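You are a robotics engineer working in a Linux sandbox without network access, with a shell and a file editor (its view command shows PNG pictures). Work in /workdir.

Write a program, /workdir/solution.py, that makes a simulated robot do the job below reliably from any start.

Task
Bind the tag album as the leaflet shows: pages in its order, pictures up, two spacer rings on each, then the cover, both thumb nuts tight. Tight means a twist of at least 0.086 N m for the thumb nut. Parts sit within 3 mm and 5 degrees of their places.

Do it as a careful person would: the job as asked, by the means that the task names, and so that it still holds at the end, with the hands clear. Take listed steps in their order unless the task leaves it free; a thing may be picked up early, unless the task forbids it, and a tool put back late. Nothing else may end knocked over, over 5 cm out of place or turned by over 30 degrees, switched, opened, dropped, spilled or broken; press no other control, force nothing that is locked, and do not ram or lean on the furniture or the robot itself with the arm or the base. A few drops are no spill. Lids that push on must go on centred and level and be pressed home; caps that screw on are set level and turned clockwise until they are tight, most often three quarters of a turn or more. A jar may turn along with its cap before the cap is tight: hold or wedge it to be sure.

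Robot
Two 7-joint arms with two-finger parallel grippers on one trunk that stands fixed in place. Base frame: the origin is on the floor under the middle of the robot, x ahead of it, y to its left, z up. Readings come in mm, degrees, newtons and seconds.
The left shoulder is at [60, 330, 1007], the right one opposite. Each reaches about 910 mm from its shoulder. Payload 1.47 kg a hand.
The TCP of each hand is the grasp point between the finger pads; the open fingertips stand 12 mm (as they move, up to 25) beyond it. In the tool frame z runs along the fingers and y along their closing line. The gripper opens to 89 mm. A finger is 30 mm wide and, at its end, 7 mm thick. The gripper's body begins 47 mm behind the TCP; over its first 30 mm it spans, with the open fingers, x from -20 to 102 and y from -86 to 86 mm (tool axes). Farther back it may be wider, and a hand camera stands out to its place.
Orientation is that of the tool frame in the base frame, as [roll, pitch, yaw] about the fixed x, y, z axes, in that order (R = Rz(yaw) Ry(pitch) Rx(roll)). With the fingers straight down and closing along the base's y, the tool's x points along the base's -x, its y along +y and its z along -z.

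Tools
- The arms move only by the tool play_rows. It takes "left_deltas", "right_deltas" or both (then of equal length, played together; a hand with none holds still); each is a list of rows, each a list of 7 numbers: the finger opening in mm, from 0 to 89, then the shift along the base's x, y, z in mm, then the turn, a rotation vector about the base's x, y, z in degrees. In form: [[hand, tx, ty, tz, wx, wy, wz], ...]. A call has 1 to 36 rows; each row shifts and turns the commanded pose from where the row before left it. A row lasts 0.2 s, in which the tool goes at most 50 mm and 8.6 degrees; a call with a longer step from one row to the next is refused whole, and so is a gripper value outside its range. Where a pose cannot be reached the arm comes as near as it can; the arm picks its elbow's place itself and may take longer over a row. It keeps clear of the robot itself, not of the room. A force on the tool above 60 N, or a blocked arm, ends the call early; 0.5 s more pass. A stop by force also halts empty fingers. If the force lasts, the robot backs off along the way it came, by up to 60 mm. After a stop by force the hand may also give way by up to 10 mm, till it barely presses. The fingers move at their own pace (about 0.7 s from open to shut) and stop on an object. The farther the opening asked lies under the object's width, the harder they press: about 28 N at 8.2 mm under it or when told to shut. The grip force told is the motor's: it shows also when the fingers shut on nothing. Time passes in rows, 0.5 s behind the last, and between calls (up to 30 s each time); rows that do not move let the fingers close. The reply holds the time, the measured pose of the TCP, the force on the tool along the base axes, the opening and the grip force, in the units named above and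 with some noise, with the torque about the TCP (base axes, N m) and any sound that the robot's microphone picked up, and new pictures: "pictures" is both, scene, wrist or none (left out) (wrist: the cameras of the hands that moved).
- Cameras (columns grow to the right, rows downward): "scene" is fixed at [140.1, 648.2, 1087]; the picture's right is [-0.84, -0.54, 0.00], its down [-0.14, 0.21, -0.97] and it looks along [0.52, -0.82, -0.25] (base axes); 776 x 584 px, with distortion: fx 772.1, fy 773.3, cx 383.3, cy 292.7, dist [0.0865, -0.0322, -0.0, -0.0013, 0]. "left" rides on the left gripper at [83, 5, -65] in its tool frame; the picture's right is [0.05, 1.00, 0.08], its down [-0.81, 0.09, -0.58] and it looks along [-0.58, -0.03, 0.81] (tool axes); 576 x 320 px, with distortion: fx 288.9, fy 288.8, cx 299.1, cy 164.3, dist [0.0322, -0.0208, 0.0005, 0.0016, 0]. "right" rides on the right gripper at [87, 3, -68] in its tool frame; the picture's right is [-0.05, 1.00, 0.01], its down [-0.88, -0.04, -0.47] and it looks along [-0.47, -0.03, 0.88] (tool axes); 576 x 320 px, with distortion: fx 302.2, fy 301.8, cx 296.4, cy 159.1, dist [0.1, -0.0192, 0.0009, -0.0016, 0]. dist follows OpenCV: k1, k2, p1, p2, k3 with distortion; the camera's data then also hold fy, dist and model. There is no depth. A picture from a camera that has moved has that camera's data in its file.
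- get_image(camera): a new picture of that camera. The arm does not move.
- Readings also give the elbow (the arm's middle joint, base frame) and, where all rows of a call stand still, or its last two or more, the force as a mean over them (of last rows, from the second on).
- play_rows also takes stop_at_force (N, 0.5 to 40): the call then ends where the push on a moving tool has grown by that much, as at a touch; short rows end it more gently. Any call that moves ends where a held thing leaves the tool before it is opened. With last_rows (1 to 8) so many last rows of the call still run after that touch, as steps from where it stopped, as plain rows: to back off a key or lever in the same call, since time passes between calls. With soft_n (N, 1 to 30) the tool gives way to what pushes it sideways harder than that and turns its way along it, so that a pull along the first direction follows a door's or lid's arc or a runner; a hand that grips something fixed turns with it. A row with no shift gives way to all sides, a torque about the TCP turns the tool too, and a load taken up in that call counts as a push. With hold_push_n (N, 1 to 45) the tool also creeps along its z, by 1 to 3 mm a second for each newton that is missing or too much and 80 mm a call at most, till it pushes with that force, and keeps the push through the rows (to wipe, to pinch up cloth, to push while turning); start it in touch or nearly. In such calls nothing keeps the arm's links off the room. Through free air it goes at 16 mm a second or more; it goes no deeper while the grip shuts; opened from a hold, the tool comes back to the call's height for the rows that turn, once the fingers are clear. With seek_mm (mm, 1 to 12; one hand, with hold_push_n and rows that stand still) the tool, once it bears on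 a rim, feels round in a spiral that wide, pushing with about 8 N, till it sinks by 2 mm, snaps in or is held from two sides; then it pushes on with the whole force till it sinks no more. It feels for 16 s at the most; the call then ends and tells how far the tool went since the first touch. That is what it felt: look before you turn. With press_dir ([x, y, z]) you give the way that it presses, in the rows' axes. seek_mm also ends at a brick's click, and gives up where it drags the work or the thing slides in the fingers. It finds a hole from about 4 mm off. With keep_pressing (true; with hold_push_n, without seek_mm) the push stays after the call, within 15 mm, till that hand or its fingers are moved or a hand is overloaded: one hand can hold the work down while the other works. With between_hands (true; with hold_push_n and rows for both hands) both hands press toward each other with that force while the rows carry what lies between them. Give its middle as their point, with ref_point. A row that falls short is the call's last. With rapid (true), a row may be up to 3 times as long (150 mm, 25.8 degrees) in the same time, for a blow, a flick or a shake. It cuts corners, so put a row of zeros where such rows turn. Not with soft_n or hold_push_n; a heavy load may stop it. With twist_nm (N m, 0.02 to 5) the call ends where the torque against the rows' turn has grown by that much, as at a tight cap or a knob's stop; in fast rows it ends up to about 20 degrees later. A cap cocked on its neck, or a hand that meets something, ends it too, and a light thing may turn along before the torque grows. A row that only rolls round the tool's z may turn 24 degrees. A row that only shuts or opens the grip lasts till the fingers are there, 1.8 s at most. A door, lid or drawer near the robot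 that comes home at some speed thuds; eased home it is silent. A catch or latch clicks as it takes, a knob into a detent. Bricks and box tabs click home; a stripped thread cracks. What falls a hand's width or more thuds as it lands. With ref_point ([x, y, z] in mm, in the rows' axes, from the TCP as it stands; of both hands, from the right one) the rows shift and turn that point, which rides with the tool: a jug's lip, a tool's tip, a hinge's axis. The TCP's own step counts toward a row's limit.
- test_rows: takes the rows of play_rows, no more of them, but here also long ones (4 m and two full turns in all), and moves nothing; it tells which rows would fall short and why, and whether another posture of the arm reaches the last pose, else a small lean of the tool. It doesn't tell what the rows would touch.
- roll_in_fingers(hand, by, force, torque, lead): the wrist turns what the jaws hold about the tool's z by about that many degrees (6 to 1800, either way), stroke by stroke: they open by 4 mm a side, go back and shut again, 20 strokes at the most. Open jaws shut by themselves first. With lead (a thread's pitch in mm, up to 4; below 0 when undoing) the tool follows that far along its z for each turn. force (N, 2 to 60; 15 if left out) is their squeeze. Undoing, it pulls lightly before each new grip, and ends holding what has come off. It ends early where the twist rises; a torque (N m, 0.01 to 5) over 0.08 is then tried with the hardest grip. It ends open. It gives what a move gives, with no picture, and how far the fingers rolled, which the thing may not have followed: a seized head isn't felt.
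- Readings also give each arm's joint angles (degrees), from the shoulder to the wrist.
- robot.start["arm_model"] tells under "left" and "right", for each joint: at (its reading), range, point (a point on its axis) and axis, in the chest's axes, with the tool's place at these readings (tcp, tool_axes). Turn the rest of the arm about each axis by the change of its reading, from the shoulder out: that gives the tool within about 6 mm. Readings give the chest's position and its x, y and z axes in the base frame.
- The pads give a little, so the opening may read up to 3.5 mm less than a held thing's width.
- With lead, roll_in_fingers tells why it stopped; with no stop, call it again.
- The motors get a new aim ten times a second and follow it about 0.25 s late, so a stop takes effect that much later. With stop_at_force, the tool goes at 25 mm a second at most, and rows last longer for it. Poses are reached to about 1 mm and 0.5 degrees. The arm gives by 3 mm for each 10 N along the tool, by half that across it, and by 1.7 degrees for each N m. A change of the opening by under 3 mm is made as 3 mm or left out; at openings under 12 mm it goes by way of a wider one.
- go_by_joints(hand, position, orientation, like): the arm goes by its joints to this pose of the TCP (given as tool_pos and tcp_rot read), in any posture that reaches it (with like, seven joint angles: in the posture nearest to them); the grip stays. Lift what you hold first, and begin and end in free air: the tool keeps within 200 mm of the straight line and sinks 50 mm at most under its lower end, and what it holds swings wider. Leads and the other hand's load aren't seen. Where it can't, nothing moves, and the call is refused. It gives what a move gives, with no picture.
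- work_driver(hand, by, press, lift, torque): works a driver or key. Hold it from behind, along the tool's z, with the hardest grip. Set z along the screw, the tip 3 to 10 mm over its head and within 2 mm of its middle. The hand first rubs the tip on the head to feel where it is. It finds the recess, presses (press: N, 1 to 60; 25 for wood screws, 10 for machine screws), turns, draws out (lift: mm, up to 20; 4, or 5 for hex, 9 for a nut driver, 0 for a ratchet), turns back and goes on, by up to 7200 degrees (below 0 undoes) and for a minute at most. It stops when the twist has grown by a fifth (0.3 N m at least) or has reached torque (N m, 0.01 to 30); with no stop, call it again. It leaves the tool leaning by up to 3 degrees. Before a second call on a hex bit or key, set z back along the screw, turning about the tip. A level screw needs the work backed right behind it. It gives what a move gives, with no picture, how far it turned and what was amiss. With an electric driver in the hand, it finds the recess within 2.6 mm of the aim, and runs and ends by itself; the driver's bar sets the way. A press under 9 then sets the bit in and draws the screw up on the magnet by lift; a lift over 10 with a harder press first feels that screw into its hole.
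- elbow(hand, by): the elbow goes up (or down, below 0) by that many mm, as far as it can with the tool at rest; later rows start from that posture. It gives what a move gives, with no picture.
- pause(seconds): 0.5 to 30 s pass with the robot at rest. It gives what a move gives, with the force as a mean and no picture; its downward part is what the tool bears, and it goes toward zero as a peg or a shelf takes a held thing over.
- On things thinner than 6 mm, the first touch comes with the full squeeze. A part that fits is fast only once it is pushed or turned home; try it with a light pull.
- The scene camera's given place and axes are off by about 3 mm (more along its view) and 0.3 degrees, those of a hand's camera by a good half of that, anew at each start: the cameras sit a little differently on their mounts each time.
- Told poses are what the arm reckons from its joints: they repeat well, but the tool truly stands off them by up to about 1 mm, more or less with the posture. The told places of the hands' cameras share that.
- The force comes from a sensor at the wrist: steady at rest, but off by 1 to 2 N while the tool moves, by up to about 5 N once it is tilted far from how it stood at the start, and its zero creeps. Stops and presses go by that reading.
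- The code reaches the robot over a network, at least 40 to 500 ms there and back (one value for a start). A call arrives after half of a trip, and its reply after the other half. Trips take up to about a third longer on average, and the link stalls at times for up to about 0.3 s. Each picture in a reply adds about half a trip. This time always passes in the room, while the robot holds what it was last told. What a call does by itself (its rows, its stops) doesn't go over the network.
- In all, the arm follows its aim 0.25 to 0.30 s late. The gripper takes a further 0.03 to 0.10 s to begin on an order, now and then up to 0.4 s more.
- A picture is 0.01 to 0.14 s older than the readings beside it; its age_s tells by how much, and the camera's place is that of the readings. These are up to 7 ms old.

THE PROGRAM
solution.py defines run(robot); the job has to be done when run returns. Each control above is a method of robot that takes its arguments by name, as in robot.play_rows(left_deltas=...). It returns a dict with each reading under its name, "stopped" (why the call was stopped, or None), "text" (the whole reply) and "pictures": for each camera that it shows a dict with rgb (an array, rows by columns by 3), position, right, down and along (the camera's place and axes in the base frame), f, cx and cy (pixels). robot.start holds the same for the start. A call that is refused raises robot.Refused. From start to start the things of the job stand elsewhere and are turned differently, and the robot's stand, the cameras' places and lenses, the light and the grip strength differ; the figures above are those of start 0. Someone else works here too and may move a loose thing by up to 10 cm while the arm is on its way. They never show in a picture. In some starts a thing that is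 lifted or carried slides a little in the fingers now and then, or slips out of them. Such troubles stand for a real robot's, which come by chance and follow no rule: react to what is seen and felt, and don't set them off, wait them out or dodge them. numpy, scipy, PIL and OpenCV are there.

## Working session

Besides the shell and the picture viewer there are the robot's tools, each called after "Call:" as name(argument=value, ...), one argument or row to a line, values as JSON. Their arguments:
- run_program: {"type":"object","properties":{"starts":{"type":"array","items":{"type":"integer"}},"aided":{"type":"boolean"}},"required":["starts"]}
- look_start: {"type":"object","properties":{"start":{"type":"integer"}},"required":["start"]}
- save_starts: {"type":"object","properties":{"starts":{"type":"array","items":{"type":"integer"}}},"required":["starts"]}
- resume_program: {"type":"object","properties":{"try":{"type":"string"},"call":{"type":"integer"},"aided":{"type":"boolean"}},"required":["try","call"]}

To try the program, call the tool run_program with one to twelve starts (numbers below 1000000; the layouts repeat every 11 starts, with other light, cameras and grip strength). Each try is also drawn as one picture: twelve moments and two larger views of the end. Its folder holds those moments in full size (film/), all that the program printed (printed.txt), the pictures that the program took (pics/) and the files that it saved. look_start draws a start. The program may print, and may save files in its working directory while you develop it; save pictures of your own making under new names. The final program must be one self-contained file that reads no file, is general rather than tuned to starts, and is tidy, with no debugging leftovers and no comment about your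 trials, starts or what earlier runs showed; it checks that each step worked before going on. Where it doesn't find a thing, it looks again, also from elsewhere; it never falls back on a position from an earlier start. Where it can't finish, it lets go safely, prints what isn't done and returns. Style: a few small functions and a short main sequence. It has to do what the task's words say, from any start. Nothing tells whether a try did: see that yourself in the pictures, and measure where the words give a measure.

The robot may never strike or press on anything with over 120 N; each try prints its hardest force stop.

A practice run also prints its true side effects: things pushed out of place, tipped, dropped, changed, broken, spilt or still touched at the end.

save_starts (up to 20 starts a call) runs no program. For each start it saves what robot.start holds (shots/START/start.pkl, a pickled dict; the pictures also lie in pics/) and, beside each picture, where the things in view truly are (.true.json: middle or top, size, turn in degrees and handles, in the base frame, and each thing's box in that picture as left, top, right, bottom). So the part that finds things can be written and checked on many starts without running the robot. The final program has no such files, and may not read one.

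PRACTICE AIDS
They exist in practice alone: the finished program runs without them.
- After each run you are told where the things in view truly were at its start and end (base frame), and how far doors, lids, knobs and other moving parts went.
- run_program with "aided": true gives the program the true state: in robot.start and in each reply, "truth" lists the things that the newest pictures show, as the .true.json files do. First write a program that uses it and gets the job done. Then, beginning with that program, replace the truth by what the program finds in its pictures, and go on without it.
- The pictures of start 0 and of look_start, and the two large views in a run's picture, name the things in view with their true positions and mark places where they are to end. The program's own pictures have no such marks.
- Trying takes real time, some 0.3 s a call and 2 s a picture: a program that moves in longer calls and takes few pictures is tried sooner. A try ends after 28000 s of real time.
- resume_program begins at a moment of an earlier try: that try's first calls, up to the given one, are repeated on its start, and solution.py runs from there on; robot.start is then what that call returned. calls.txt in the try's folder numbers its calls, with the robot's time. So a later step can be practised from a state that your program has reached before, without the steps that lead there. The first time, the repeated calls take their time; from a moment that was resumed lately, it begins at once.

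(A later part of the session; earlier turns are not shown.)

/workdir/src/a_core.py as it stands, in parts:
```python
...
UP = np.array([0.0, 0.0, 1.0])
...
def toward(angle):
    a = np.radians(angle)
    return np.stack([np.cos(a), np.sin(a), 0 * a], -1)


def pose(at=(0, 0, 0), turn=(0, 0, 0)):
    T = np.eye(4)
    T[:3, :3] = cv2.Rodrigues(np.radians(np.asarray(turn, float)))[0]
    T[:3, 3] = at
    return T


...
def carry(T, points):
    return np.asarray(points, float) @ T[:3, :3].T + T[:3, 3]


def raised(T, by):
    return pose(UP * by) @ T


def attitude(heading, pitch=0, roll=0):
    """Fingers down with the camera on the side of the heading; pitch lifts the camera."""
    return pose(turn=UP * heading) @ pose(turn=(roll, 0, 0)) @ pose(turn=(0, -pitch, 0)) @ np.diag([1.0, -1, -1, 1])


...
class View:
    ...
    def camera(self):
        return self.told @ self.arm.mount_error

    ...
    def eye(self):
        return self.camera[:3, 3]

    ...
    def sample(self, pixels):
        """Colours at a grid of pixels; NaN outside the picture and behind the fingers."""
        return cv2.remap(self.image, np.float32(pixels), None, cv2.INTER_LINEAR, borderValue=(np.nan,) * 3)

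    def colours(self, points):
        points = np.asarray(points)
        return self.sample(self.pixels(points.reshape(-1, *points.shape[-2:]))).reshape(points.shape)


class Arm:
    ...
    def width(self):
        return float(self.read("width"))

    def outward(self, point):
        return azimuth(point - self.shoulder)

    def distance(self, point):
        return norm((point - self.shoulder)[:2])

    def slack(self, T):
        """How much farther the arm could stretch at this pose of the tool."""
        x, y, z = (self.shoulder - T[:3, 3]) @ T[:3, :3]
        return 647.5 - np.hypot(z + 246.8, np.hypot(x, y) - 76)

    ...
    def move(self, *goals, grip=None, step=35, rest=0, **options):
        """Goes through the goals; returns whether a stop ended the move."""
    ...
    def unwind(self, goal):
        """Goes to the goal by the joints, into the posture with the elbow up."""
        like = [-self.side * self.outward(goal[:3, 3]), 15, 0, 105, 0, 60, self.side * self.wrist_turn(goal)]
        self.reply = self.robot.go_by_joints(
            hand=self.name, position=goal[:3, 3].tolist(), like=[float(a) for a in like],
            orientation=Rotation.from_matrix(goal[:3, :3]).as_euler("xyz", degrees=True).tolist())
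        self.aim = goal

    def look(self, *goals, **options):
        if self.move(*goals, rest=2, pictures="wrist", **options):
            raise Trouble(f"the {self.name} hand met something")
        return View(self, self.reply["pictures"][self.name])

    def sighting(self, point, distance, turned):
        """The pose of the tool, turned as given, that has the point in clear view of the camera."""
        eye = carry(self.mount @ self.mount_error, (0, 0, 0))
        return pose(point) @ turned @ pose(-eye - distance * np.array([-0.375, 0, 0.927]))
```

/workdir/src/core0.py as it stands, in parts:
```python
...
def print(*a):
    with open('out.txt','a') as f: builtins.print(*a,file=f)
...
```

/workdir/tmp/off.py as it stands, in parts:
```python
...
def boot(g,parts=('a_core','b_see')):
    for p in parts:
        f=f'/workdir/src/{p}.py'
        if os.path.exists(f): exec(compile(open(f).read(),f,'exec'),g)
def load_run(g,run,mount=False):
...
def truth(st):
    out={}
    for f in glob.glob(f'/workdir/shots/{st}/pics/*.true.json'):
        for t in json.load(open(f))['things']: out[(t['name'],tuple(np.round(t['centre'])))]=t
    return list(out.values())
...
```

View /workdir/tmp/m.png

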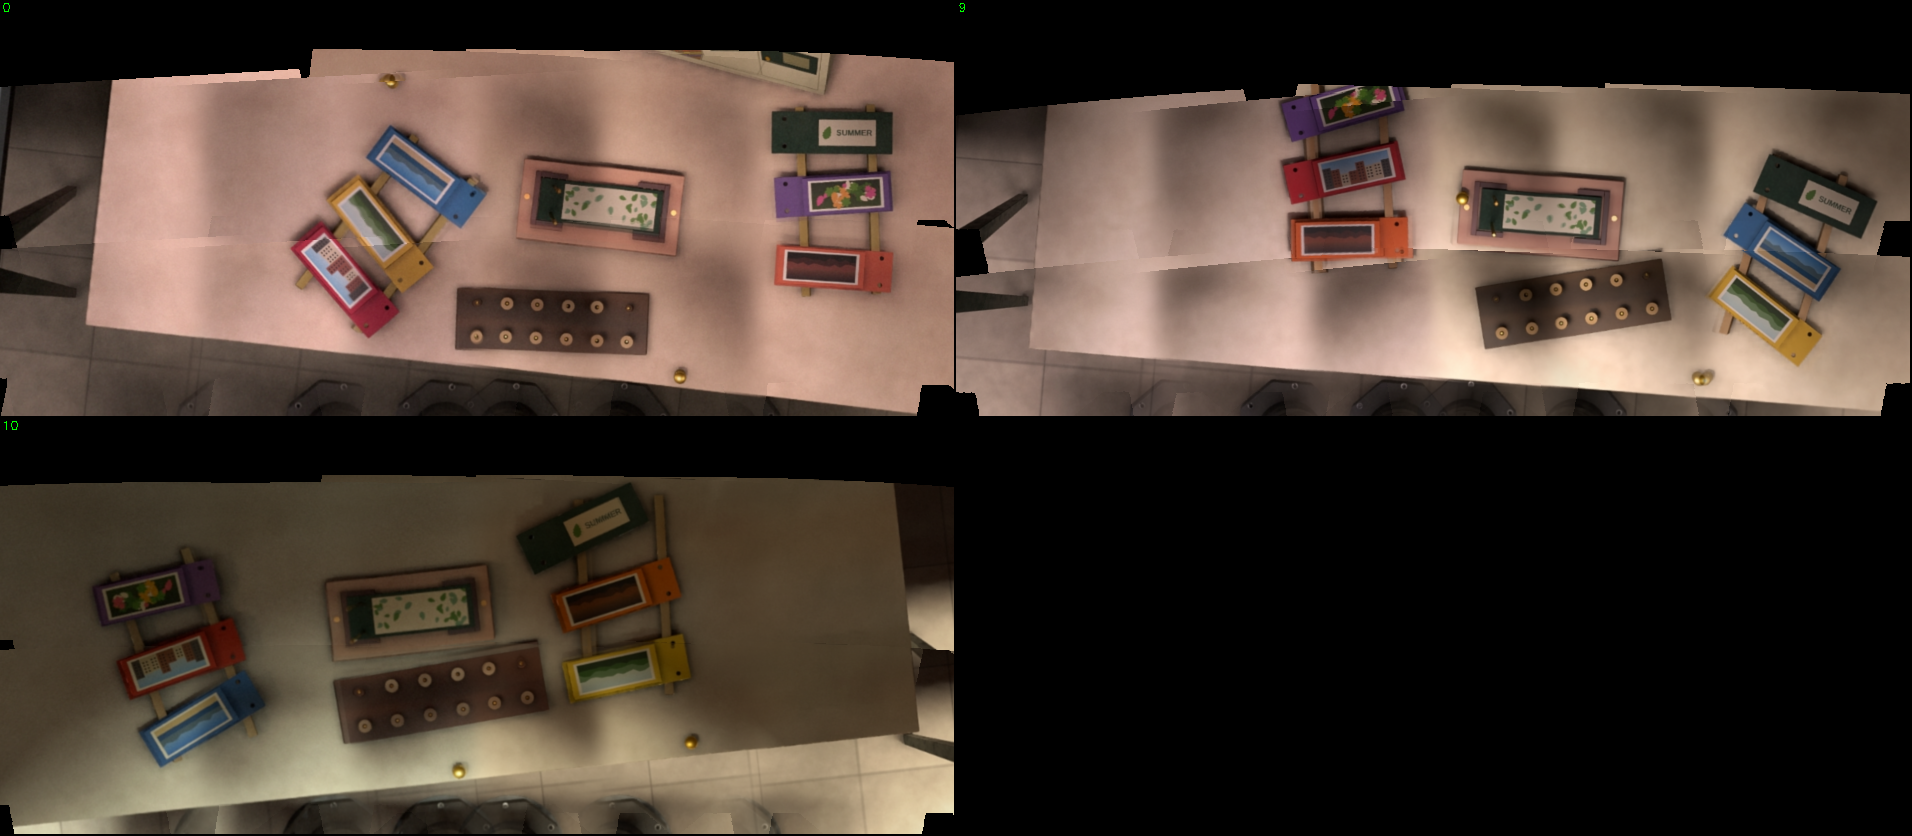

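```bash
cd /workdir && cat > tmp/known.py <<'E'
NUTS={0:[(868,118),(486,-263)],1:[(840,295),(845,-105)],2:[(711,-100),(733,-181)],3:[(811,183),(743,-161)],4:[(736,270),(755,73)],5:[(561,151),(537,28)],6:[(814,122),(738,95)],7:[(785,350),(716,-283)],8:[(564,-100),(599,-315)],9:[(721,-38),(487,-349)],10:[(521,23),(559,-278)]}
POSTS={0:(718,-96),1:(710,90),2:(738,115),3:(712,168),4:(727,-12),5:(722,-16),6:(735,38),7:(722,118),8:(712,173),9:(703,-65),10:(719,163)}
E
(cat src/a_core.py tmp/known.py; cat <<'E'
def survey(a):
    for x,y in ((590,470),(740,470),(890,470),(890,280),(890,90),(740,90),(740,280),(590,280),(590,90)):
        c=np.array([x,y*a.side,760.])
        a.look(a.sighting(c,300,attitude(0,18+(x-590)/17)),grip=89)
def inspect(a,c,d,rel,pitch=0):
    for lean in range(0,50,5):
        T=a.sighting(c,d,pose(turn=lean*toward(a.outward(c)-90))@attitude(a.outward(c)+rel,pitch))
        if a.slack(T)>12:
            far=norm((T-a.aim)[:2,3])>90
            top=lambda T:raised(T,max(0,900-T[2,3]))
            return a.look(*([top(a.aim),top(T)] if far else []),T)
def cal(a,rings):
    c=np.mean(sorted(rings,key=a.distance)[:4],0)
    for rel,pitch,d in ((0,10,220),(-80,18,160),(-140,0,160),(0,0,140),(140,0,160),(80,18,160)):
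        T=a.sighting(c,d,attitude(a.outward(c)+rel,pitch))
        if a.slack(T)>5: a.look(T)
def nut(a,c):
    for rel,p in ((-110,0),(-60,-15),(0,0),(60,-15),(110,0)): inspect(a,c,170,rel,p)
def card(a,c):
    for rel in (-50,50): inspect(a,c,200,rel)
def post(a,c):
    for rel in (-70,0,70): inspect(a,c,135,rel)
def run(robot):
    arms=[Arm(robot,n) for n in ('left','right')]
    tr=robot.start['truth']
    rings=np.array([t['centre'] for t in tr if t['name']=='spacer ring']);z=rings[:,2].mean()
    key=[(t['size'][0],t['foot_top_z'][0]) for t in tr if 'page' in t['name']][0]
    L=int(np.argmin([norm(np.subtract(key,k)) for k in [(155,755),(165,750),(147,745),(168,756),(155,742),(162,754),(155,757),(157,754),(161,758),(152,759),(159,747)]]))
    for a in arms: a.unwind(pose((520,480*a.side,1000))@attitude(0,10))
    for a in arms:
        mine=lambda c:min(arms,key=lambda b:b.distance(c)) is a
        survey(a);cal(a,rings)
        post(a,np.array([*POSTS[L],z+35]))
        for c in NUTS[L]:
            c=np.array([*c,z-5])
            if mine(c): nut(a,c)
        for t in tr:
            if ('page' in t['name'] or 'cover' in t['name']) and mine(np.array(t['centre'])): card(a,np.array(t['centre']))
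        a.move(raised(a.aim,50),pose((520,480*a.side,1000))@attitude(0,10))
E
cat src/z_dev.py) > solution.py
```

```text
(no output)
```

Call:
run_program(
  starts=[11,12,13,14,15,16,17,18,19,20,21],
  aided=true,
)

```text
start 11: the program ran to its end; ended at 221 s after 62 calls; force stops 0; side effects: none; picture: runs/012_start11/film.png
truly, at the start (base frame, mm): blue page middle [751.0, 69.0, 758.0], turned 53.0 degrees; spacer ring middle [580.0, -154.0, 761.0], turned 109.0 degrees; spacer ring middle [582.0, -116.0, 761.0], turned -96.0 degrees; orange page middle [632.0, -461.0, 758.0], turned 87.0 degrees; spacer ring middle [583.0, -76.0, 761.0], turned 71.0 degrees; spacer ring middle [585.0, -37.0, 761.0], turned -75.0 degrees; purple page middle [726.0, -460.0, 758.0], turned -86.0 degrees; spacer ring middle [535.0, -192.0, 761.0], turned 76.0 degrees; spacer ring middle [537.0, -154.0, 761.0], turned 96.0 degrees; yellow page middle [677.0, 128.0, 758.0], turned 39.0 degrees; spacer ring middle [538.0, -115.0, 761.0], turned -86.0 degrees; spacer ring middle [540.0, -74.0, 761.0], turned 106.0 degrees; red page middle [616.0, 174.0, 758.0], turned 41.0 degrees; spacer ring middle [541.0, -35.0, 761.0], turned -104.0 degrees; spacer ring middle [542.0, 3.0, 761.0], turned 94.0 degrees; front cover middle [808.0, -458.0, 757.0], turned -90.0 degrees
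truly, at the end (base frame, mm): blue page middle [751.0, 69.0, 758.0], turned 53.0 degrees; spacer ring middle [580.0, -154.0, 761.0], turned 109.0 degrees; spacer ring middle [582.0, -116.0, 761.0], turned -96.0 degrees; orange page middle [632.0, -461.0, 758.0], turned 87.0 degrees; spacer ring middle [583.0, -76.0, 761.0], turned 71.0 degrees; spacer ring middle [585.0, -37.0, 761.0], turned -75.0 degrees; purple page middle [726.0, -460.0, 758.0], turned -86.0 degrees; spacer ring middle [535.0, -192.0, 761.0], turned 76.0 degrees; spacer ring middle [537.0, -154.0, 761.0], turned 96.0 degrees; yellow page middle [677.0, 128.0, 758.0], turned 39.0 degrees; spacer ring middle [538.0, -115.0, 761.0], turned -86.0 degrees; spacer ring middle [540.0, -74.0, 761.0], turned 106.0 degrees; red page middle [616.0, 174.0, 758.0], turned 41.0 degrees; spacer ring middle [541.0, -35.0, 761.0], turned -104.0 degrees; spacer ring middle [542.0, 3.0, 761.0], turned 94.0 degrees; front cover middle [808.0, -458.0, 757.0], turned -90.0 degrees

start 12: the program ran to its end; ended at 231 s after 62 calls; force stops 0; side effects: none; picture: runs/012_start12/film.png
truly, at the start (base frame, mm): blue page middle [576.0, 296.0, 753.0], turned 97.0 degrees; spacer ring middle [636.0, -55.0, 756.0], turned 117.0 degrees; spacer ring middle [629.0, -16.0, 756.0], turned -49.0 degrees; orange page middle [576.0, -280.0, 753.0], turned -84.0 degrees; spacer ring middle [621.0, 23.0, 756.0], turned -89.0 degrees; spacer ring middle [614.0, 61.0, 756.0], turned -88.0 degrees; purple page middle [674.0, 313.0, 753.0], turned 90.0 degrees; spacer ring middle [601.0, -104.0, 756.0], turned 119.0 degrees; spacer ring middle [594.0, -63.0, 756.0], turned 92.0 degrees;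 yellow page middle [755.0, 315.0, 753.0], turned 88.0 degrees; spacer ring middle [584.0, -25.0, 756.0], turned 125.0 degrees; spacer ring middle [577.0, 13.0, 756.0], turned 111.0 degrees; red page middle [668.0, -309.0, 753.0], turned -76.0 degrees; spacer ring middle [570.0, 53.0, 756.0], turned 92.0 degrees; spacer ring middle [563.0, 91.0, 756.0], turned -74.0 degrees; front cover middle [757.0, -290.0, 752.0], turned -84.0 degrees
truly, at the end (base frame, mm): blue page middle [576.0, 296.0, 753.0], turned 97.0 degrees; spacer ring middle [636.0, -55.0, 756.0], turned 117.0 degrees; spacer ring middle [629.0, -16.0, 756.0], turned -49.0 degrees; orange page middle [576.0, -280.0, 753.0], turned -84.0 degrees; spacer ring middle [621.0, 23.0, 756.0], turned -89.0 degrees; spacer ring middle [614.0, 61.0, 756.0], turned -88.0 degrees; purple page middle [674.0, 313.0, 753.0], turned 90.0 degrees; spacer ring middle [601.0, -104.0, 756.0], turned 119.0 degrees; spacer ring middle [594.0, -63.0, 756.0], turned 92.0 degrees; yellow page middle [755.0, 315.0, 753.0], turned 88.0 degrees; spacer ring middle [584.0, -25.0, 756.0], turned 125.0 degrees; spacer ring middle [577.0, 13.0, 756.0], turned 111.0 degrees; red page middle [668.0, -309.0, 753.0], turned -76.0 degrees; spacer ring middle [570.0, 53.0, 756.0], turned 92.0 degrees; spacer ring middle [563.0, 91.0, 756.0], turned -74.0 degrees; front cover middle [757.0, -290.0, 752.0], turned -84.0 degrees

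start 13: the program ran to its end; ended at 200 s after 62 calls; force stops 0; side effects: none; picture: runs/012_start13/film.png
truly, at the start (base frame, mm): blue page middle [687.0, 324.0, 749.0], turned -71.0 degrees; spacer ring middle [620.0, 33.0, 753.0], turned 89.0 degrees; spacer ring middle [628.0, 72.0, 753.0], turned 83.0 degrees; orange page middle [655.0, -257.0, 749.0], turned -93.0 degrees; spacer ring middle [636.0, 112.0, 753.0], turned -86.0 degrees; spacer ring middle [645.0, 151.0, 753.0], turned 60.0 degrees; purple page middle [775.0, 360.0, 749.0], turned 108.0 degrees; spacer ring middle [565.0, 3.0, 753.0], turned 92.0 degrees; spacer ring middle [573.0, 43.0, 753.0], turned -82.0 degrees; yellow page middle [866.0, 392.0, 749.0], turned 128.0 degrees; spacer ring middle [582.0, 82.0, 753.0], turned -101.0 degrees; spacer ring middle [590.0, 122.0, 753.0], turned 60.0 degrees; red page middle [553.0, -246.0, 749.0], turned 72.0 degrees; spacer ring middle [599.0, 161.0, 753.0], turned 84.0 degrees; spacer ring middle [607.0, 201.0, 753.0], turned 63.0 degrees; front cover middle [752.0, -251.0, 748.0], turned -83.0 degrees
truly, at the end (base frame, mm): blue page middle [687.0, 324.0, 749.0], turned -71.0 degrees; spacer ring middle [620.0, 33.0, 753.0], turned 89.0 degrees; spacer ring middle [628.0, 72.0, 753.0], turned 83.0 degrees; orange page middle [655.0, -257.0, 749.0], turned -93.0 degrees; spacer ring middle [636.0, 112.0, 753.0], turned -86.0 degrees; spacer ring middle [645.0, 151.0, 753.0], turned 60.0 degrees; purple page middle [775.0, 360.0, 749.0], turned 108.0 degrees; spacer ring middle [565.0, 3.0, 753.0], turned 92.0 degrees; spacer ring middle [573.0, 43.0, 753.0], turned -82.0 degrees; yellow page middle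 [866.0, 392.0, 749.0], turned 128.0 degrees; spacer ring middle [582.0, 82.0, 753.0], turned -101.0 degrees; spacer ring middle [590.0, 122.0, 753.0], turned 60.0 degrees; red page middle [553.0, -246.0, 749.0], turned 72.0 degrees; spacer ring middle [599.0, 161.0, 753.0], turned 84.0 degrees; spacer ring middle [607.0, 201.0, 753.0], turned 63.0 degrees; front cover middle [752.0, -251.0, 748.0], turned -83.0 degrees

start 14: the program ran to its end; ended at 202 s after 62 calls; force stops 0; side effects: none; picture: runs/012_start14/film.png
truly, at the start (base frame, mm): blue page middle [601.0, 383.0, 760.0], turned 113.0 degrees; spacer ring middle [614.0, 54.0, 764.0], turned 71.0 degrees; spacer ring middle [620.0, 93.0, 764.0], turned -107.0 degrees; orange page middle [677.0, 420.0, 760.0], turned -61.0 degrees; spacer ring middle [625.0, 133.0, 764.0], turned -117.0 degrees; spacer ring middle [633.0, 173.0, 764.0], turned 82.0 degrees; purple page middle [706.0, -220.0, 760.0], turned 103.0 degrees; spacer ring middle [568.0, 20.0, 764.0], turned -110.0 degrees; spacer ring middle [572.0, 61.0, 764.0], turned -113.0 degrees; yellow page middle [795.0, -200.0, 760.0], turned -92.0 degrees; spacer ring middle [578.0, 100.0, 764.0], turned 90.0 degrees; spacer ring middle [584.0, 139.0, 764.0], turned 83.0 degrees; red page middle [751.0, 445.0, 760.0], turned -65.0 degrees; spacer ring middle [593.0, 180.0, 764.0], turned -80.0 degrees; spacer ring middle [599.0, 220.0, 764.0], turned -108.0 degrees; front cover middle [885.0, -201.0, 759.0], turned -92.0 degrees
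truly, at the end (base frame, mm): blue page middle [601.0, 383.0, 760.0], turned 113.0 degrees; spacer ring middle [614.0, 54.0, 764.0], turned 71.0 degrees; spacer ring middle [620.0, 93.0, 764.0], turned -107.0 degrees; orange page middle [677.0, 420.0, 760.0], turned -61.0 degrees; spacer ring middle [625.0, 133.0, 764.0], turned -117.0 degrees; spacer ring middle [633.0, 173.0, 764.0], turned 82.0 degrees; purple page middle [706.0, -220.0, 760.0], turned 103.0 degrees; spacer ring middle [568.0, 20.0, 764.0], turned -110.0 degrees; spacer ring middle [572.0, 61.0, 764.0], turned -113.0 degrees; yellow page middle [795.0, -200.0, 760.0], turned -92.0 degrees; spacer ring middle [578.0, 100.0, 764.0], turned 90.0 degrees; spacer ring middle [584.0, 139.0, 764.0], turned 83.0 degrees; red page middle [751.0, 445.0, 760.0], turned -65.0 degrees; spacer ring middle [593.0, 180.0, 764.0], turned -80.0 degrees; spacer ring middle [599.0, 220.0, 764.0], turned -108.0 degrees; front cover middle [885.0, -201.0, 759.0], turned -92.0 degrees

start 15: the program ran to its end; ended at 234 s after 63 calls; force stops 0; side effects: none; picture: runs/012_start15/film.png
truly, at the start (base frame, mm): blue page middle [761.0, 217.0, 745.0], turned -83.0 degrees; spacer ring middle [609.0, -104.0, 749.0], turned -108.0 degrees; spacer ring middle [618.0, -67.0, 749.0], turned 96.0 degrees; orange page middle [605.0, -278.0, 745.0], turned 92.0 degrees; spacer ring middle [626.0, -29.0, 749.0], turned -108.0 degrees; spacer ring middle [634.0, 7.0, 749.0], turned 90.0 degrees; purple page middle [690.0, -305.0, 745.0], turned 93.0 degrees; spacer ring middle [558.0, -132.0, 749.0], turned 89.0 degrees; spacer ring middle [567.0, -94.0, 749.0], turned -111.0 degrees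; yellow page middle [665.0, 236.0, 745.0], turned 100.0 degrees; spacer ring middle [576.0, -57.0, 749.0], turned -90.0 degrees; spacer ring middle [584.0, -19.0, 749.0], turned -84.0 degrees; red page middle [580.0, 261.0, 745.0], turned 87.0 degrees; spacer ring middle [594.0, 18.0, 749.0], turned -97.0 degrees; spacer ring middle [602.0, 56.0, 749.0], turned 67.0 degrees; front cover middle [786.0, -364.0, 744.0], turned -125.0 degrees
truly, at the end (base frame, mm): blue page middle [761.0, 217.0, 745.0], turned -83.0 degrees; spacer ring middle [609.0, -104.0, 749.0], turned -108.0 degrees; spacer ring middle [618.0, -67.0, 749.0], turned 96.0 degrees; orange page middle [605.0, -278.0, 745.0], turned 92.0 degrees; spacer ring middle [626.0, -29.0, 749.0], turned -108.0 degrees; spacer ring middle [634.0, 7.0, 749.0], turned 90.0 degrees; purple page middle [690.0, -305.0, 745.0], turned 93.0 degrees; spacer ring middle [558.0, -132.0, 749.0], turned 89.0 degrees; spacer ring middle [567.0, -94.0, 749.0], turned -111.0 degrees; yellow page middle [665.0, 236.0, 745.0], turned 100.0 degrees; spacer ring middle [576.0, -57.0, 749.0], turned -90.0 degrees; spacer ring middle [584.0, -19.0, 749.0], turned -84.0 degrees; red page middle [580.0, 261.0, 745.0], turned 87.0 degrees; spacer ring middle [594.0, 18.0, 749.0], turned -97.0 degrees; spacer ring middle [602.0, 56.0, 749.0], turned 67.0 degrees; front cover middle [786.0, -364.0, 744.0], turned -125.0 degrees

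start 16: the program ran to its end; ended at 205 s after 62 calls; force stops 0; side effects: none; picture: runs/012_start16/film.png
truly, at the start (base frame, mm): blue page middle [562.0, -367.0, 758.0], turned 70.0 degrees; spacer ring middle [617.0, -138.0, 762.0], turned 84.0 degrees; spacer ring middle [619.0, -96.0, 762.0], turned -100.0 degrees; orange page middle [817.0, 201.0, 758.0], turned 82.0 degrees; spacer ring middle [619.0, -51.0, 762.0], turned 103.0 degrees; spacer ring middle [620.0, -10.0, 762.0], turned 73.0 degrees; purple page middle [753.0, -387.0, 758.0], turned 70.0 degrees; spacer ring middle [575.0, -180.0, 762.0], turned -85.0 degrees; spacer ring middle [575.0, -137.0, 762.0], turned 94.0 degrees; yellow page middle [716.0, 188.0, 758.0], turned 99.0 degrees; spacer ring middle [577.0, -94.0, 762.0], turned -102.0 degrees; spacer ring middle [579.0, -51.0, 762.0], turned 99.0 degrees; red page middle [621.0, 184.0, 758.0], turned 97.0 degrees; spacer ring middle [581.0, -9.0, 762.0], turned -82.0 degrees; spacer ring middle [581.0, 35.0, 762.0], turned -100.0 degrees; front cover middle [658.0, -397.0, 757.0], turned -106.0 degrees
truly, at the end (base frame, mm): blue page middle [562.0, -367.0, 758.0], turned 70.0 degrees; spacer ring middle [617.0, -138.0, 762.0], turned 84.0 degrees; spacer ring middle [619.0, -96.0, 762.0], turned -100.0 degrees; orange page middle [817.0, 201.0, 758.0], turned 82.0 degrees; spacer ring middle [619.0, -51.0, 762.0], turned 103.0 degrees; spacer ring middle [620.0, -10.0, 762.0], turned 73.0 degrees; purple page middle [753.0, -387.0, 758.0], turned 70.0 degrees; spacer ring middle [575.0, -180.0, 762.0], turned -85.0 degrees; spacer ring middle [575.0, -137.0, 762.0], turned 94.0 degrees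; yellow page middle [716.0, 188.0, 758.0], turned 99.0 degrees; spacer ring middle [577.0, -94.0, 762.0], turned -102.0 degrees; spacer ring middle [579.0, -51.0, 762.0], turned 99.0 degrees; red page middle [621.0, 184.0, 758.0], turned 97.0 degrees; spacer ring middle [581.0, -9.0, 762.0], turned -82.0 degrees; spacer ring middle [581.0, 35.0, 762.0], turned -100.0 degrees; front cover middle [658.0, -397.0, 757.0], turned -106.0 degrees

start 17: the program ran to its end; ended at 206 s after 62 calls; force stops 0; side effects: none; picture: runs/012_start17/film.png
truly, at the start (base frame, mm): blue page middle [687.0, 297.0, 760.0], turned 42.0 degrees; spacer ring middle [614.0, -126.0, 762.0], turned 67.0 degrees; spacer ring middle [623.0, -87.0, 762.0], turned -95.0 degrees; orange page middle [680.0, -339.0, 760.0], turned 99.0 degrees; spacer ring middle [632.0, -47.0, 762.0], turned -99.0 degrees; spacer ring middle [641.0, -6.0, 762.0], turned 76.0 degrees; purple page middle [614.0, 337.0, 760.0], turned -128.0 degrees; spacer ring middle [563.0, -158.0, 762.0], turned -97.0 degrees; spacer ring middle [573.0, -117.0, 762.0], turned 93.0 degrees; yellow page middle [767.0, 252.0, 760.0], turned -122.0 degrees; spacer ring middle [582.0, -78.0, 762.0], turned 68.0 degrees; spacer ring middle [591.0, -37.0, 762.0], turned -120.0 degrees; red page middle [593.0, -311.0, 760.0], turned -92.0 degrees; spacer ring middle [600.0, 3.0, 762.0], turned 59.0 degrees; spacer ring middle [608.0, 43.0, 762.0], turned 82.0 degrees; front cover middle [756.0, -391.0, 759.0], turned -105.0 degrees
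truly, at the end (base frame, mm): blue page middle [687.0, 297.0, 760.0], turned 42.0 degrees; spacer ring middle [614.0, -126.0, 762.0], turned 67.0 degrees; spacer ring middle [623.0, -87.0, 762.0], turned -95.0 degrees; orange page middle [680.0, -339.0, 760.0], turned 99.0 degrees; spacer ring middle [632.0, -47.0, 762.0], turned -99.0 degrees; spacer ring middle [641.0, -6.0, 762.0], turned 76.0 degrees; purple page middle [614.0, 337.0, 760.0], turned -128.0 degrees; spacer ring middle [563.0, -158.0, 762.0], turned -97.0 degrees; spacer ring middle [573.0, -117.0, 762.0], turned 93.0 degrees; yellow page middle [767.0, 252.0, 760.0], turned -122.0 degrees; spacer ring middle [582.0, -78.0, 762.0], turned 68.0 degrees; spacer ring middle [591.0, -37.0, 762.0], turned -120.0 degrees; red page middle [593.0, -311.0, 760.0], turned -92.0 degrees; spacer ring middle [600.0, 3.0, 762.0], turned 59.0 degrees; spacer ring middle [608.0, 43.0, 762.0], turned 82.0 degrees; front cover middle [756.0, -391.0, 759.0], turned -105.0 degrees

start 18: the program ran to its end; ended at 207 s after 62 calls; force stops 0; side effects: none; picture: runs/012_start18/film.png
truly, at the start (base frame, mm): blue page middle [657.0, -167.0, 757.0], turned 81.0 degrees; spacer ring middle [587.0, 50.0, 760.0], turned 80.0 degrees; spacer ring middle [593.0, 88.0, 760.0], turned 88.0 degrees; orange page middle [748.0, 365.0, 757.0], turned 78.0 degrees; spacer ring middle [598.0, 127.0, 760.0], turned 75.0 degrees; spacer ring middle [601.0, 165.0, 760.0], turned 87.0 degrees; purple page middle [656.0, 369.0, 757.0], turned 84.0 degrees; spacer ring middle [541.0, 17.0, 760.0], turned 79.0 degrees; spacer ring middle [545.0, 55.0, 760.0], turned -84.0 degrees; yellow page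 middle [573.0, 369.0, 757.0], turned 78.0 degrees; spacer ring middle [550.0, 93.0, 760.0], turned -81.0 degrees; spacer ring middle [556.0, 133.0, 760.0], turned 78.0 degrees; red page middle [574.0, -160.0, 757.0], turned 79.0 degrees; spacer ring middle [561.0, 171.0, 760.0], turned -99.0 degrees; spacer ring middle [566.0, 210.0, 760.0], turned 80.0 degrees; front cover middle [736.0, -173.0, 756.0], turned -110.0 degrees
truly, at the end (base frame, mm): blue page middle [657.0, -167.0, 757.0], turned 81.0 degrees; spacer ring middle [587.0, 50.0, 760.0], turned 80.0 degrees; spacer ring middle [593.0, 88.0, 760.0], turned 88.0 degrees; orange page middle [748.0, 365.0, 757.0], turned 78.0 degrees; spacer ring middle [598.0, 127.0, 760.0], turned 75.0 degrees; spacer ring middle [601.0, 165.0, 760.0], turned 87.0 degrees; purple page middle [656.0, 369.0, 757.0], turned 84.0 degrees; spacer ring middle [541.0, 17.0, 760.0], turned 79.0 degrees; spacer ring middle [545.0, 55.0, 760.0], turned -84.0 degrees; yellow page middle [573.0, 369.0, 757.0], turned 78.0 degrees; spacer ring middle [550.0, 93.0, 760.0], turned -81.0 degrees; spacer ring middle [556.0, 133.0, 760.0], turned 78.0 degrees; red page middle [574.0, -160.0, 757.0], turned 79.0 degrees; spacer ring middle [561.0, 171.0, 760.0], turned -99.0 degrees; spacer ring middle [566.0, 210.0, 760.0], turned 80.0 degrees; front cover middle [736.0, -173.0, 756.0], turned -110.0 degrees

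start 19: the program ran to its end; ended at 242 s after 63 calls; force stops 0; side effects: none; picture: runs/012_start19/film.png
truly, at the start (base frame, mm): blue page middle [672.0, -186.0, 761.0], turned -76.0 degrees; spacer ring middle [598.0, -13.0, 766.0], turned 98.0 degrees; spacer ring middle [594.0, 22.0, 766.0], turned -93.0 degrees; orange page middle [673.0, 367.0, 761.0], turned 88.0 degrees; spacer ring middle [589.0, 60.0, 766.0], turned 113.0 degrees; spacer ring middle [584.0, 97.0, 766.0], turned 117.0 degrees; purple page middle [548.0, 388.0, 761.0], turned 102.0 degrees; spacer ring middle [558.0, -57.0, 766.0], turned 90.0 degrees; spacer ring middle [554.0, -19.0, 766.0], turned 108.0 degrees; yellow page middle [583.0, -224.0, 761.0], turned 109.0 degrees; spacer ring middle [548.0, 16.0, 766.0], turned 76.0 degrees; spacer ring middle [544.0, 55.0, 766.0], turned -71.0 degrees; red page middle [761.0, 375.0, 761.0], turned -96.0 degrees; spacer ring middle [539.0, 92.0, 766.0], turned -69.0 degrees; spacer ring middle [534.0, 129.0, 766.0], turned 91.0 degrees; front cover middle [792.0, -162.0, 760.0], turned 91.0 degrees
truly, at the end (base frame, mm): blue page middle [672.0, -186.0, 761.0], turned -76.0 degrees; spacer ring middle [598.0, -13.0, 766.0], turned 98.0 degrees; spacer ring middle [594.0, 22.0, 766.0], turned -93.0 degrees; orange page middle [673.0, 367.0, 761.0], turned 88.0 degrees; spacer ring middle [589.0, 60.0, 766.0], turned 113.0 degrees; spacer ring middle [584.0, 97.0, 766.0], turned 117.0 degrees; purple page middle [548.0, 388.0, 761.0], turned 102.0 degrees; spacer ring middle [558.0, -57.0, 766.0], turned 90.0 degrees; spacer ring middle [554.0, -19.0, 766.0], turned 108.0 degrees; yellow page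 middle [583.0, -224.0, 761.0], turned 109.0 degrees; spacer ring middle [548.0, 16.0, 766.0], turned 76.0 degrees; spacer ring middle [544.0, 55.0, 766.0], turned -71.0 degrees; red page middle [761.0, 375.0, 761.0], turned -96.0 degrees; spacer ring middle [539.0, 92.0, 766.0], turned -69.0 degrees; spacer ring middle [534.0, 129.0, 766.0], turned 91.0 degrees; front cover middle [792.0, -162.0, 760.0], turned 91.0 degrees

start 20: the program ran to its end; ended at 206 s after 63 calls; force stops 0; side effects: none; picture: runs/012_start20/film.png
truly, at the start (base frame, mm): blue page middle [652.0, -453.0, 762.0], turned -124.0 degrees; spacer ring middle [617.0, -238.0, 766.0], turned 96.0 degrees; spacer ring middle [611.0, -198.0, 766.0], turned 108.0 degrees; orange page middle [672.0, 105.0, 762.0], turned 91.0 degrees; spacer ring middle [605.0, -159.0, 766.0], turned 112.0 degrees; spacer ring middle [598.0, -119.0, 766.0], turned -76.0 degrees; purple page middle [844.0, 114.0, 762.0], turned -74.0 degrees; spacer ring middle [580.0, -284.0, 766.0], turned 100.0 degrees; spacer ring middle [574.0, -245.0, 766.0], turned 90.0 degrees; yellow page middle [570.0, -430.0, 762.0], turned 52.0 degrees; spacer ring middle [567.0, -205.0, 766.0], turned -89.0 degrees; spacer ring middle [561.0, -166.0, 766.0], turned -58.0 degrees; red page middle [758.0, 112.0, 762.0], turned -77.0 degrees; spacer ring middle [555.0, -127.0, 766.0], turned 86.0 degrees; spacer ring middle [548.0, -88.0, 766.0], turned -83.0 degrees; front cover middle [725.0, -497.0, 761.0], turned -114.0 degrees
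truly, at the end (base frame, mm): blue page middle [652.0, -453.0, 762.0], turned -124.0 degrees; spacer ring middle [617.0, -238.0, 766.0], turned 96.0 degrees; spacer ring middle [611.0, -198.0, 766.0], turned 108.0 degrees; orange page middle [672.0, 105.0, 762.0], turned 91.0 degrees; spacer ring middle [605.0, -159.0, 766.0], turned 112.0 degrees; spacer ring middle [598.0, -119.0, 766.0], turned -76.0 degrees; purple page middle [844.0, 114.0, 762.0], turned -74.0 degrees; spacer ring middle [580.0, -284.0, 766.0], turned 100.0 degrees; spacer ring middle [574.0, -245.0, 766.0], turned 90.0 degrees; yellow page middle [570.0, -430.0, 762.0], turned 52.0 degrees; spacer ring middle [567.0, -205.0, 766.0], turned -89.0 degrees; spacer ring middle [561.0, -166.0, 766.0], turned -58.0 degrees; red page middle [758.0, 112.0, 762.0], turned -77.0 degrees; spacer ring middle [555.0, -127.0, 766.0], turned 86.0 degrees; spacer ring middle [548.0, -88.0, 766.0], turned -83.0 degrees; front cover middle [725.0, -497.0, 761.0], turned -114.0 degrees

start 21: the program ran to its end; ended at 206 s after 62 calls; force stops 0; side effects: none; picture: runs/012_start21/film.png
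truly, at the start (base frame, mm): blue page middle [589.0, 358.0, 750.0], turned 121.0 degrees; spacer ring middle [654.0, -15.0, 754.0], turned -92.0 degrees; spacer ring middle [647.0, 27.0, 754.0], turned 120.0 degrees; orange page middle [748.0, -181.0, 750.0], turned 108.0 degrees; spacer ring middle [639.0, 69.0, 754.0], turned -57.0 degrees; spacer ring middle [632.0, 112.0, 754.0], turned 88.0 degrees; purple page middle [753.0, 419.0, 750.0], turned 103.0 degrees; spacer ring middle [616.0, -65.0, 754.0], turned -84.0 degrees; spacer ring middle [609.0, -23.0, 754.0], turned 80.0 degrees; yellow page middle [653.0, -195.0, 750.0], turned 102.0 degrees; spacer ring middle [602.0, 20.0, 754.0], turned -73.0 degrees; spacer ring middle [595.0, 62.0, 754.0], turned 91.0 degrees; red page middle [667.0, 386.0, 750.0], turned 110.0 degrees; spacer ring middle [587.0, 105.0, 754.0], turned -68.0 degrees; spacer ring middle [580.0, 147.0, 754.0], turned 97.0 degrees; front cover middle [836.0, -137.0, 749.0], turned -64.0 degrees
truly, at the end (base frame, mm): blue page middle [589.0, 358.0, 750.0], turned 121.0 degrees; spacer ring middle [654.0, -15.0, 754.0], turned -92.0 degrees; spacer ring middle [647.0, 27.0, 754.0], turned 120.0 degrees; orange page middle [748.0, -181.0, 750.0], turned 108.0 degrees; spacer ring middle [639.0, 69.0, 754.0], turned -57.0 degrees; spacer ring middle [632.0, 112.0, 754.0], turned 88.0 degrees; purple page middle [753.0, 419.0, 750.0], turned 103.0 degrees; spacer ring middle [616.0, -65.0, 754.0], turned -84.0 degrees; spacer ring middle [609.0, -23.0, 754.0], turned 80.0 degrees; yellow page middle [653.0, -195.0, 750.0], turned 102.0 degrees; spacer ring middle [602.0, 20.0, 754.0], turned -73.0 degrees; spacer ring middle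 [595.0, 62.0, 754.0], turned 91.0 degrees; red page middle [667.0, 386.0, 750.0], turned 110.0 degrees; spacer ring middle [587.0, 105.0, 754.0], turned -68.0 degrees; spacer ring middle [580.0, 147.0, 754.0], turned 97.0 degrees; front cover middle [836.0, -137.0, 749.0], turned -64.0 degrees
```

```bash
cd /workdir && grep -h -E '!!|STOP|Trace' runs/012_start*/out.txt | head -5; cat > src/b_see.py <<'E'


# ---------------------------------------------------------------- the kit's parts
# A part's frame lies in the middle of its underside, x toward the holes. Its look is a list of convex
# outlines, each with 1 if it is lighter than what surrounds it, -1 if darker and 0 if that is not known.
# The figures hold for a kit of size 1; the size of the kit at hand is measured.

def oblong(start, end, width, z):
    return np.array([(x, y, z) for x in (start, end) for y in (-width / 2, width / 2)])


def circles(*radius_and_z, at=(0, 0)):
    return np.vstack([toward(np.arange(0, 360, 10)) * radius + (*at, z) for radius, z in radius_and_z])


HOLES = np.array([(63, -17.9), (63, 17.9)])
RING = [(circles((8.1, 5.1)), 1), (circles((2.9, 5.1)), -1)]
PAGE = [(oblong(-65, 32, 39.5, 6.7), 1), (oblong(-77.5, 77.5, 53.8, 1), 0)]
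FRONT = [(oblong(-57.5, 17.5, 34, 5), 1), (oblong(-79.5, 79.5, 55.6, 5), 0)]
BACK = [(oblong(-70.5, 48, 46, 5), 1)]


# ---------------------------------------------------------------- seeing

def outline(view, T, points):
    """Points along the outline that a convex body has in the view, and its outward normals there."""
    pixels = view.pixels(carry(T, points))
    loop = cv2.convexHull(np.float32(pixels), returnPoints=False).ravel()
    loop = np.r_[loop, loop[0]]
    sides = np.diff(pixels[loop], axis=0)
    run = np.r_[0, np.cumsum(norm(sides, axis=1))]
    marks = np.linspace(0, run[-1], int(np.clip(run[-1] / 2, 6, 200)))[1:-1]
    normals = sides[np.searchsorted(run, marks) - 1, ::-1] * (1, -1)
    return (np.stack([np.interp(marks, run, c) for c in points[loop].T], -1),
            normals / (norm(normals, axis=1, keepdims=True) + 1e-9))


def edges(view, pixels, normals, polarity, reach):
    """The nearest clear edge along each normal, and its contrast from 0 to 1 (NaN where out of sight)."""
    steps = np.arange(-reach - 1, reach + 1.1, 0.5)
    profile = view.sample(pixels[:, None] + normals[:, None] * steps[:, None])
    change = (profile[:, :-2] - profile[:, 2:]) / (profile.mean((1, 2), keepdims=True) + 15)
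    strength = polarity * change.mean(2) if polarity else norm(change, axis=2) / 1.7
    before, here, after = strength[:, :-2], strength[:, 1:-1], strength[:, 2:]
    peaks = np.where((here > before) & (here >= after), here, 0).clip(0)
    best = np.arange(len(here)), np.argmax(peaks / (1 + (steps[2:-2] / reach) ** 2), axis=1)
    nudge = (after - before)[best] / np.maximum(2 * here - before - after, 1e-6)[best] / 4
    offset = steps[2:-2][best[1]] + np.nan_to_num(nudge).clip(-0.25, 0.25)
    return pixels + normals * offset[:, None], np.minimum(peaks[best] / 0.08, 1) + 0 * here[best]


def fit(views, look, start, size, give, reaches=(6, 3, 2, 1.5)):
    """Moves a part from the start until its outlines lie on the edges in the views.

    give tells how far it may be off: in x, y, z, about these axes, and in size.
    Returns its pose, its size and the share of its outlines that is matched.
    """
    give, x = np.array(give, float), np.zeros(7)

    def placed(x):
        return start @ pose(give[:3] * x[:3], give[3:6] * x[3:6]), size + give[6] * x[6]

    def misses(x):
        T, scale = placed(x)
        return np.concatenate([((view.pixels(carry(T, points * scale)) - found) * normals).sum(1)
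                               for view, points, normals, found, _ in matches])

    for reach in reaches:
        (T, scale), matches = placed(x), []
        for view, (body, polarity) in itertools.product(views, look):
            points, normals = outline(view, T, body * scale)
            matches.append((view, points / scale, normals,
                            *edges(view, view.pixels(carry(T, points)), normals, polarity, reach)))
        contrast, miss = np.concatenate([m[4] for m in matches]), misses(x)
        slopes = np.stack([(misses(x + d) - miss) * 100 if d @ give else 0 * miss for d in np.eye(7) / 100], -1)
        step = np.zeros(7)
        for tolerance in reach * np.array([2, 1, 0.5, 0.3, 0.3]):
            weighted = slopes.T * np.nan_to_num(contrast) ** 2 / (1 + ((miss + slopes @ step) / tolerance) ** 2)
            step = -np.linalg.solve(weighted @ slopes + np.eye(7), weighted @ miss + x)
        x = x + step
    matched = np.nansum(np.minimum(2 * contrast, 1) * (abs(miss + slopes @ step) < 0.8))
    return *placed(x), matched / max(np.isfinite(contrast).sum(), 0.35 * len(contrast))


def on_level(eye, point, z):
    """Where the ray from the eye through the point meets the level z."""
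    return eye + (point - eye) * (z - eye[2]) / (point[2] - eye[2])


def from_above(view, z):
    """The picture laid onto the level z: its colours, the places of its cells and their spacing."""
    middle = on_level(view.eye, view.eye + view.camera[:3, 2], z)
    cell = norm(middle - view.eye) / 300
    places = middle + cell * np.dstack([*np.mgrid[-330:331, -330:331], np.zeros((661, 661))])
    return view.colours(places), places, cell


def white_panels(view, z):
    """Bright rectangles on the level z, each as its pose, length and width."""
    image, places, cell = from_above(view, z)
    white = np.nan_to_num((image / np.nanpercentile(image[::4, ::4], 80, axis=(0, 1))).min(2), nan=9)
    found = []
    for level in np.geomspace(0.2, 1.1, 14):
        for contour in cv2.findContours(np.uint8(white > level), cv2.RETR_LIST, cv2.CHAIN_APPROX_SIMPLE)[0]:
            area = cv2.contourArea(contour, True) * -cell ** 2
            if 1800 < area < 8000:
                centre, (a, b), angle = cv2.minAreaRect(np.float32(places[contour[:, 0, 1], contour[:, 0, 0], :2]))
                if area > 0.93 * a * b and 2 < max(a, b) / min(a, b) < 2.75:
                    found.append((area / a / b, pose((*centre, z), UP * (angle + 90 * (b > a))), max(a, b), min(a, b)))
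    kept=[]
    for f in sorted(found,key=lambda f:-f[0]):
        if all(norm(f[1][:3,3]-k[1][:3,3])>20 for k in kept): kept.append(f)
    return kept


def calibrate(arm, views, rings, size):
    """Finds how the camera truly sits on the hand, so that all its views agree on where the rings are."""
    tops = np.array([carry(ring, UP * 5.1 * size) for ring in rings])
    seen = np.full((len(views), len(rings), 2), np.nan)
    for (i, view), (j, ring) in itertools.product(enumerate(views), enumerate(rings)):
        if np.isfinite(view.colours(tops[j] + circles((12, 0)))).all():
            T = fit([view], RING[:1], ring, size, (5, 5, 0, 0, 0, 0, 0), (10, 6, 3))[0]
            T, scale, matched = fit([view], RING, T, size, (2, 2, 0, 0, 0, 0, 0.03), (2, 1.5))
            if matched > 0.7:
                seen[i, j] = view.pixels(carry(T, UP * 5.1 * scale))

    def misses(x):
        pixels = [view.pixels(tops + x[6:].reshape(-1, 3), view.told @ pose(x[:3], x[3:6])) for view in views]
        return np.r_[np.nan_to_num(pixels - seen).ravel(), x * 0.02]

    r = least_squares(misses, np.zeros(6 + tops.size), loss="soft_l1", f_scale=0.3);x=r.x
    arm.mount_error = pose(x[:3], x[3:6])
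    return x,np.isfinite(seen[...,0]).sum(),np.sqrt((r.fun[:seen.size]**2).sum()/np.isfinite(seen).sum())
E
cat > tmp/t6.py <<'E'
import sys;sys.path.insert(0,'tmp')
from off import *
import warnings;warnings.simplefilter('ignore')
boot(globals())
CAL={}
for st in range(22):
    run=f'010_start{st}' if st<11 else f'012_start{st}'
    arms,V=load_run(globals(),run)
    T=truth(st%11);s=[t for t in T if 'page' in t['name']][0]['size'][0]/155
    rings=[pose(np.array(t['centre'])-UP*2.55*s) for t in T if t['name']=='spacer ring']
    o=[]
    for a in arms.values():
        t0=time.time()
        x,n,rms=calibrate(a,[v for v in V if v.arm is a and ('cal' in v.tag or 'survey' in v.tag)],rings,s)
        CAL[run,a.name]=a.mount_error
        o.append(f'{a.name[0]} n{n} rms {rms:.2f} {x[:6].round(1)} off {x[6:].reshape(-1,3).mean(0).round(1)}')
    print(st,*o,round(time.time()-t0,1))
pickle.dump(CAL,open('tmp/cal.pkl','wb'))
E
python3 tmp/t6.py
```

```text
0 l n54 rms 0.13 [-1.9  0.4  0.2  0.1 -0.   0.1] off [-0.1  0.1 -0.9] r n69 rms 0.19 [-1.4  0.4 -4.3 -0.1  0.2 -0.1] off [ 0.7 -1.7 -1.8] 0.7
1 l n62 rms 0.18 [-1.   0.4  0.9 -0.1  0.2  0.1] off [-0.4  0.3  0.4] r n59 rms 0.24 [-5.7 -0.5  1.3  0.2  0.1 -0. ] off [-0.3  0.8  1.5] 0.7
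2 l n73 rms 0.17 [-0.6  1.4  3.3 -0.2  0.2 -0.3] off [ 0.   0.1 -0.1] r n47 rms 0.21 [-2.1 -0.8  0.3 -0.1  0.  -0.1] off [0.  0.3 0.1] 0.5
3 l n66 rms 0.19 [-1.8 -1.1  1.  -0.1 -0.  -0.1] off [ 0.4 -0.4 -0.1] r n48 rms 0.12 [-0.5  0.3  0.3 -0.2 -0.1 -0.2] off [ 0.2 -0.4 -1.1] 0.5
4 l n71 rms 0.26 [ 1.5  1.3 -0.   0.1 -0.  -0.1] off [ 0.2 -0.1  0.6] r n65 rms 0.21 [-0.3  0.  -0.5  0.   0.2 -0.1] off [0.1 0.6 0.1] 0.6
5 l n54 rms 0.27 [ 1.8  1.1  0.1 -0.3 -0.1 -0.1] off [ 0.2  0.6 -0.9] r n70 rms 0.36 [ 0.   1.3  1.1 -0.1  0.   0.1] off [ 0.3 -1.1 -1.5] 0.6
6 l n61 rms 0.18 [-1.3  0.4 -1.1 -0.   0.2  0.1] off [-0.3 -0.8 -0.1] r n65 rms 0.17 [-2.4  0.9  2.2 -0.1  0.1 -0.1] off [-0.4  0.3 -0.1] 0.6
7 l n73 rms 0.18 [ 0.2  1.4 -1.6 -0.2  0.2 -0. ] off [-0.1  0.1 -0.5] r n50 rms 0.15 [-0.5  0.1  0.4 -0.1 -0.   0.1] off [0.1 0.6 0.1] 0.5
8 l n68 rms 0.23 [ 0.2 -0.5  0.  -0.2 -0.1 -0.2] off [ 0.2 -1.3 -0.5] r n57 rms 0.11 [ 0.3 -0.7 -0.7  0.1  0.  -0. ] off [ 0.1  0.1 -0.1] 0.5
9 l n39 rms 0.16 [ 2.3 -1.8 -0.3  0.   0.2 -0.1] off [-0.3 -0.2  0. ] r n67 rms 0.17 [-1.5  0.3 -3.5 -0.1  0.1 -0.1] off [-0.3  0.8  1.1] 0.6
10 l n65 rms 0.28 [-0.5 -0.5 -2.9 -0.1  0.   0. ] off [ 0.4 -0.5  0.1] r n59 rms 0.20 [ 0.4  2.3 -4.2  0.1 -0.1 -0.2] off [-0.5  0.3 -0. ] 0.5
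11 l n54 rms 0.39 [ 0.6  1.5 -1.9  0.1  0.2  0.1] off [-0.8  0.2 -0.4] r n65 rms 0.20 [ 0.  -0.5  2.1  0.1 -0.2  0.1] off [ 0.3 -0.8 -1.4] 0.6
12 l n60 rms 0.25 [0.1 1.3 0.1 0.1 0.1 0. ] off [-0.5  0.1  1. ] r n56 rms 0.66 [-0.5  1.2  0.7 -0.1 -0.1  0.1] off [ 0.3 -0.2 -2.4] 0.7
13 l n71 rms 0.17 [-0.6  0.8 -0.9  0.  -0.1  0.1] off [-0.6 -1.5 -0.4] r n48 rms 0.16 [-2.1  0.3  1.   0.1 -0.1  0. ] off [-0.1 -0.2 -0.7] 0.5
14 l n80 rms 0.13 [ 1.2 -0.3 -2.2 -0.2  0.  -0.2] off [-0.3  0.1 -0.4] r n54 rms 0.16 [-2.1  1.2 -1.3  0.1  0.1 -0.1] off [-0.5  0.5  0.3] 0.5
15 l n59 rms 0.23 [ 0.2 -0.9  0.6 -0.1 -0.   0.2] off [ 0.  -0.2  0.2] r n63 rms 0.12 [-1.5  2.4  2.  -0.  -0.  -0.2] off [ 0.2 -0.   0.6] 0.7
16 l n43 rms 0.10 [ 2.6  0.4 -4.  -0.1 -0.1 -0.1] off [ 0.   0.1 -0. ] r n68 rms 0.12 [-0.5 -0.3  0.4 -0.1 -0.  -0. ] off [ 0.1  0.4 -0.9] 0.6
17 l n65 rms 0.16 [ 0.5 -0.5 -0.3 -0.1 -0.1 -0.1] off [ 0.6 -0.   0.3] r n67 rms 0.22 [-0.7 -1.6  0.8 -0.   0.3  0. ] off [ 0.2 -0.5 -0.3] 0.7
18 l n72 rms 0.10 [ 0.   2.   0.7 -0.   0.  -0.1] off [ 0.   0.  -0.7] r n50 rms 0.43 [-2.6  0.3 -3.  -0.1  0.2  0.1] off [0.8 0.6 1.1] 0.5
19 l n58 rms 0.18 [ 0.8  1.5  2.5 -0.1 -0.  -0. ] off [-0.2 -0.2 -0.2] r n53 rms 0.34 [ 0.7 -0.4 -1.6 -0.1 -0.4  0.3] off [-0.6  0.  -1.9] 0.6
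20 l n45 rms 0.18 [ 0.8  1.3  3.2 -0.1  0.1  0.2] off [-0.2 -0.1  0.8] r n71 rms 0.15 [-1.6  0.8 -1.5 -0.2  0.1 -0.2] off [ 0.3 -0.2  0.8] 0.7
21 l n67 rms 0.19 [-0.3 -2.3 -1.3 -0.   0.2  0.2] off [-0.   0.4 -0.2] r n54 rms 0.12 [-1.4 -0.1 -1.8 -0.1 -0.1  0.1] off [-0.   0.1 -0.6] 0.6
```

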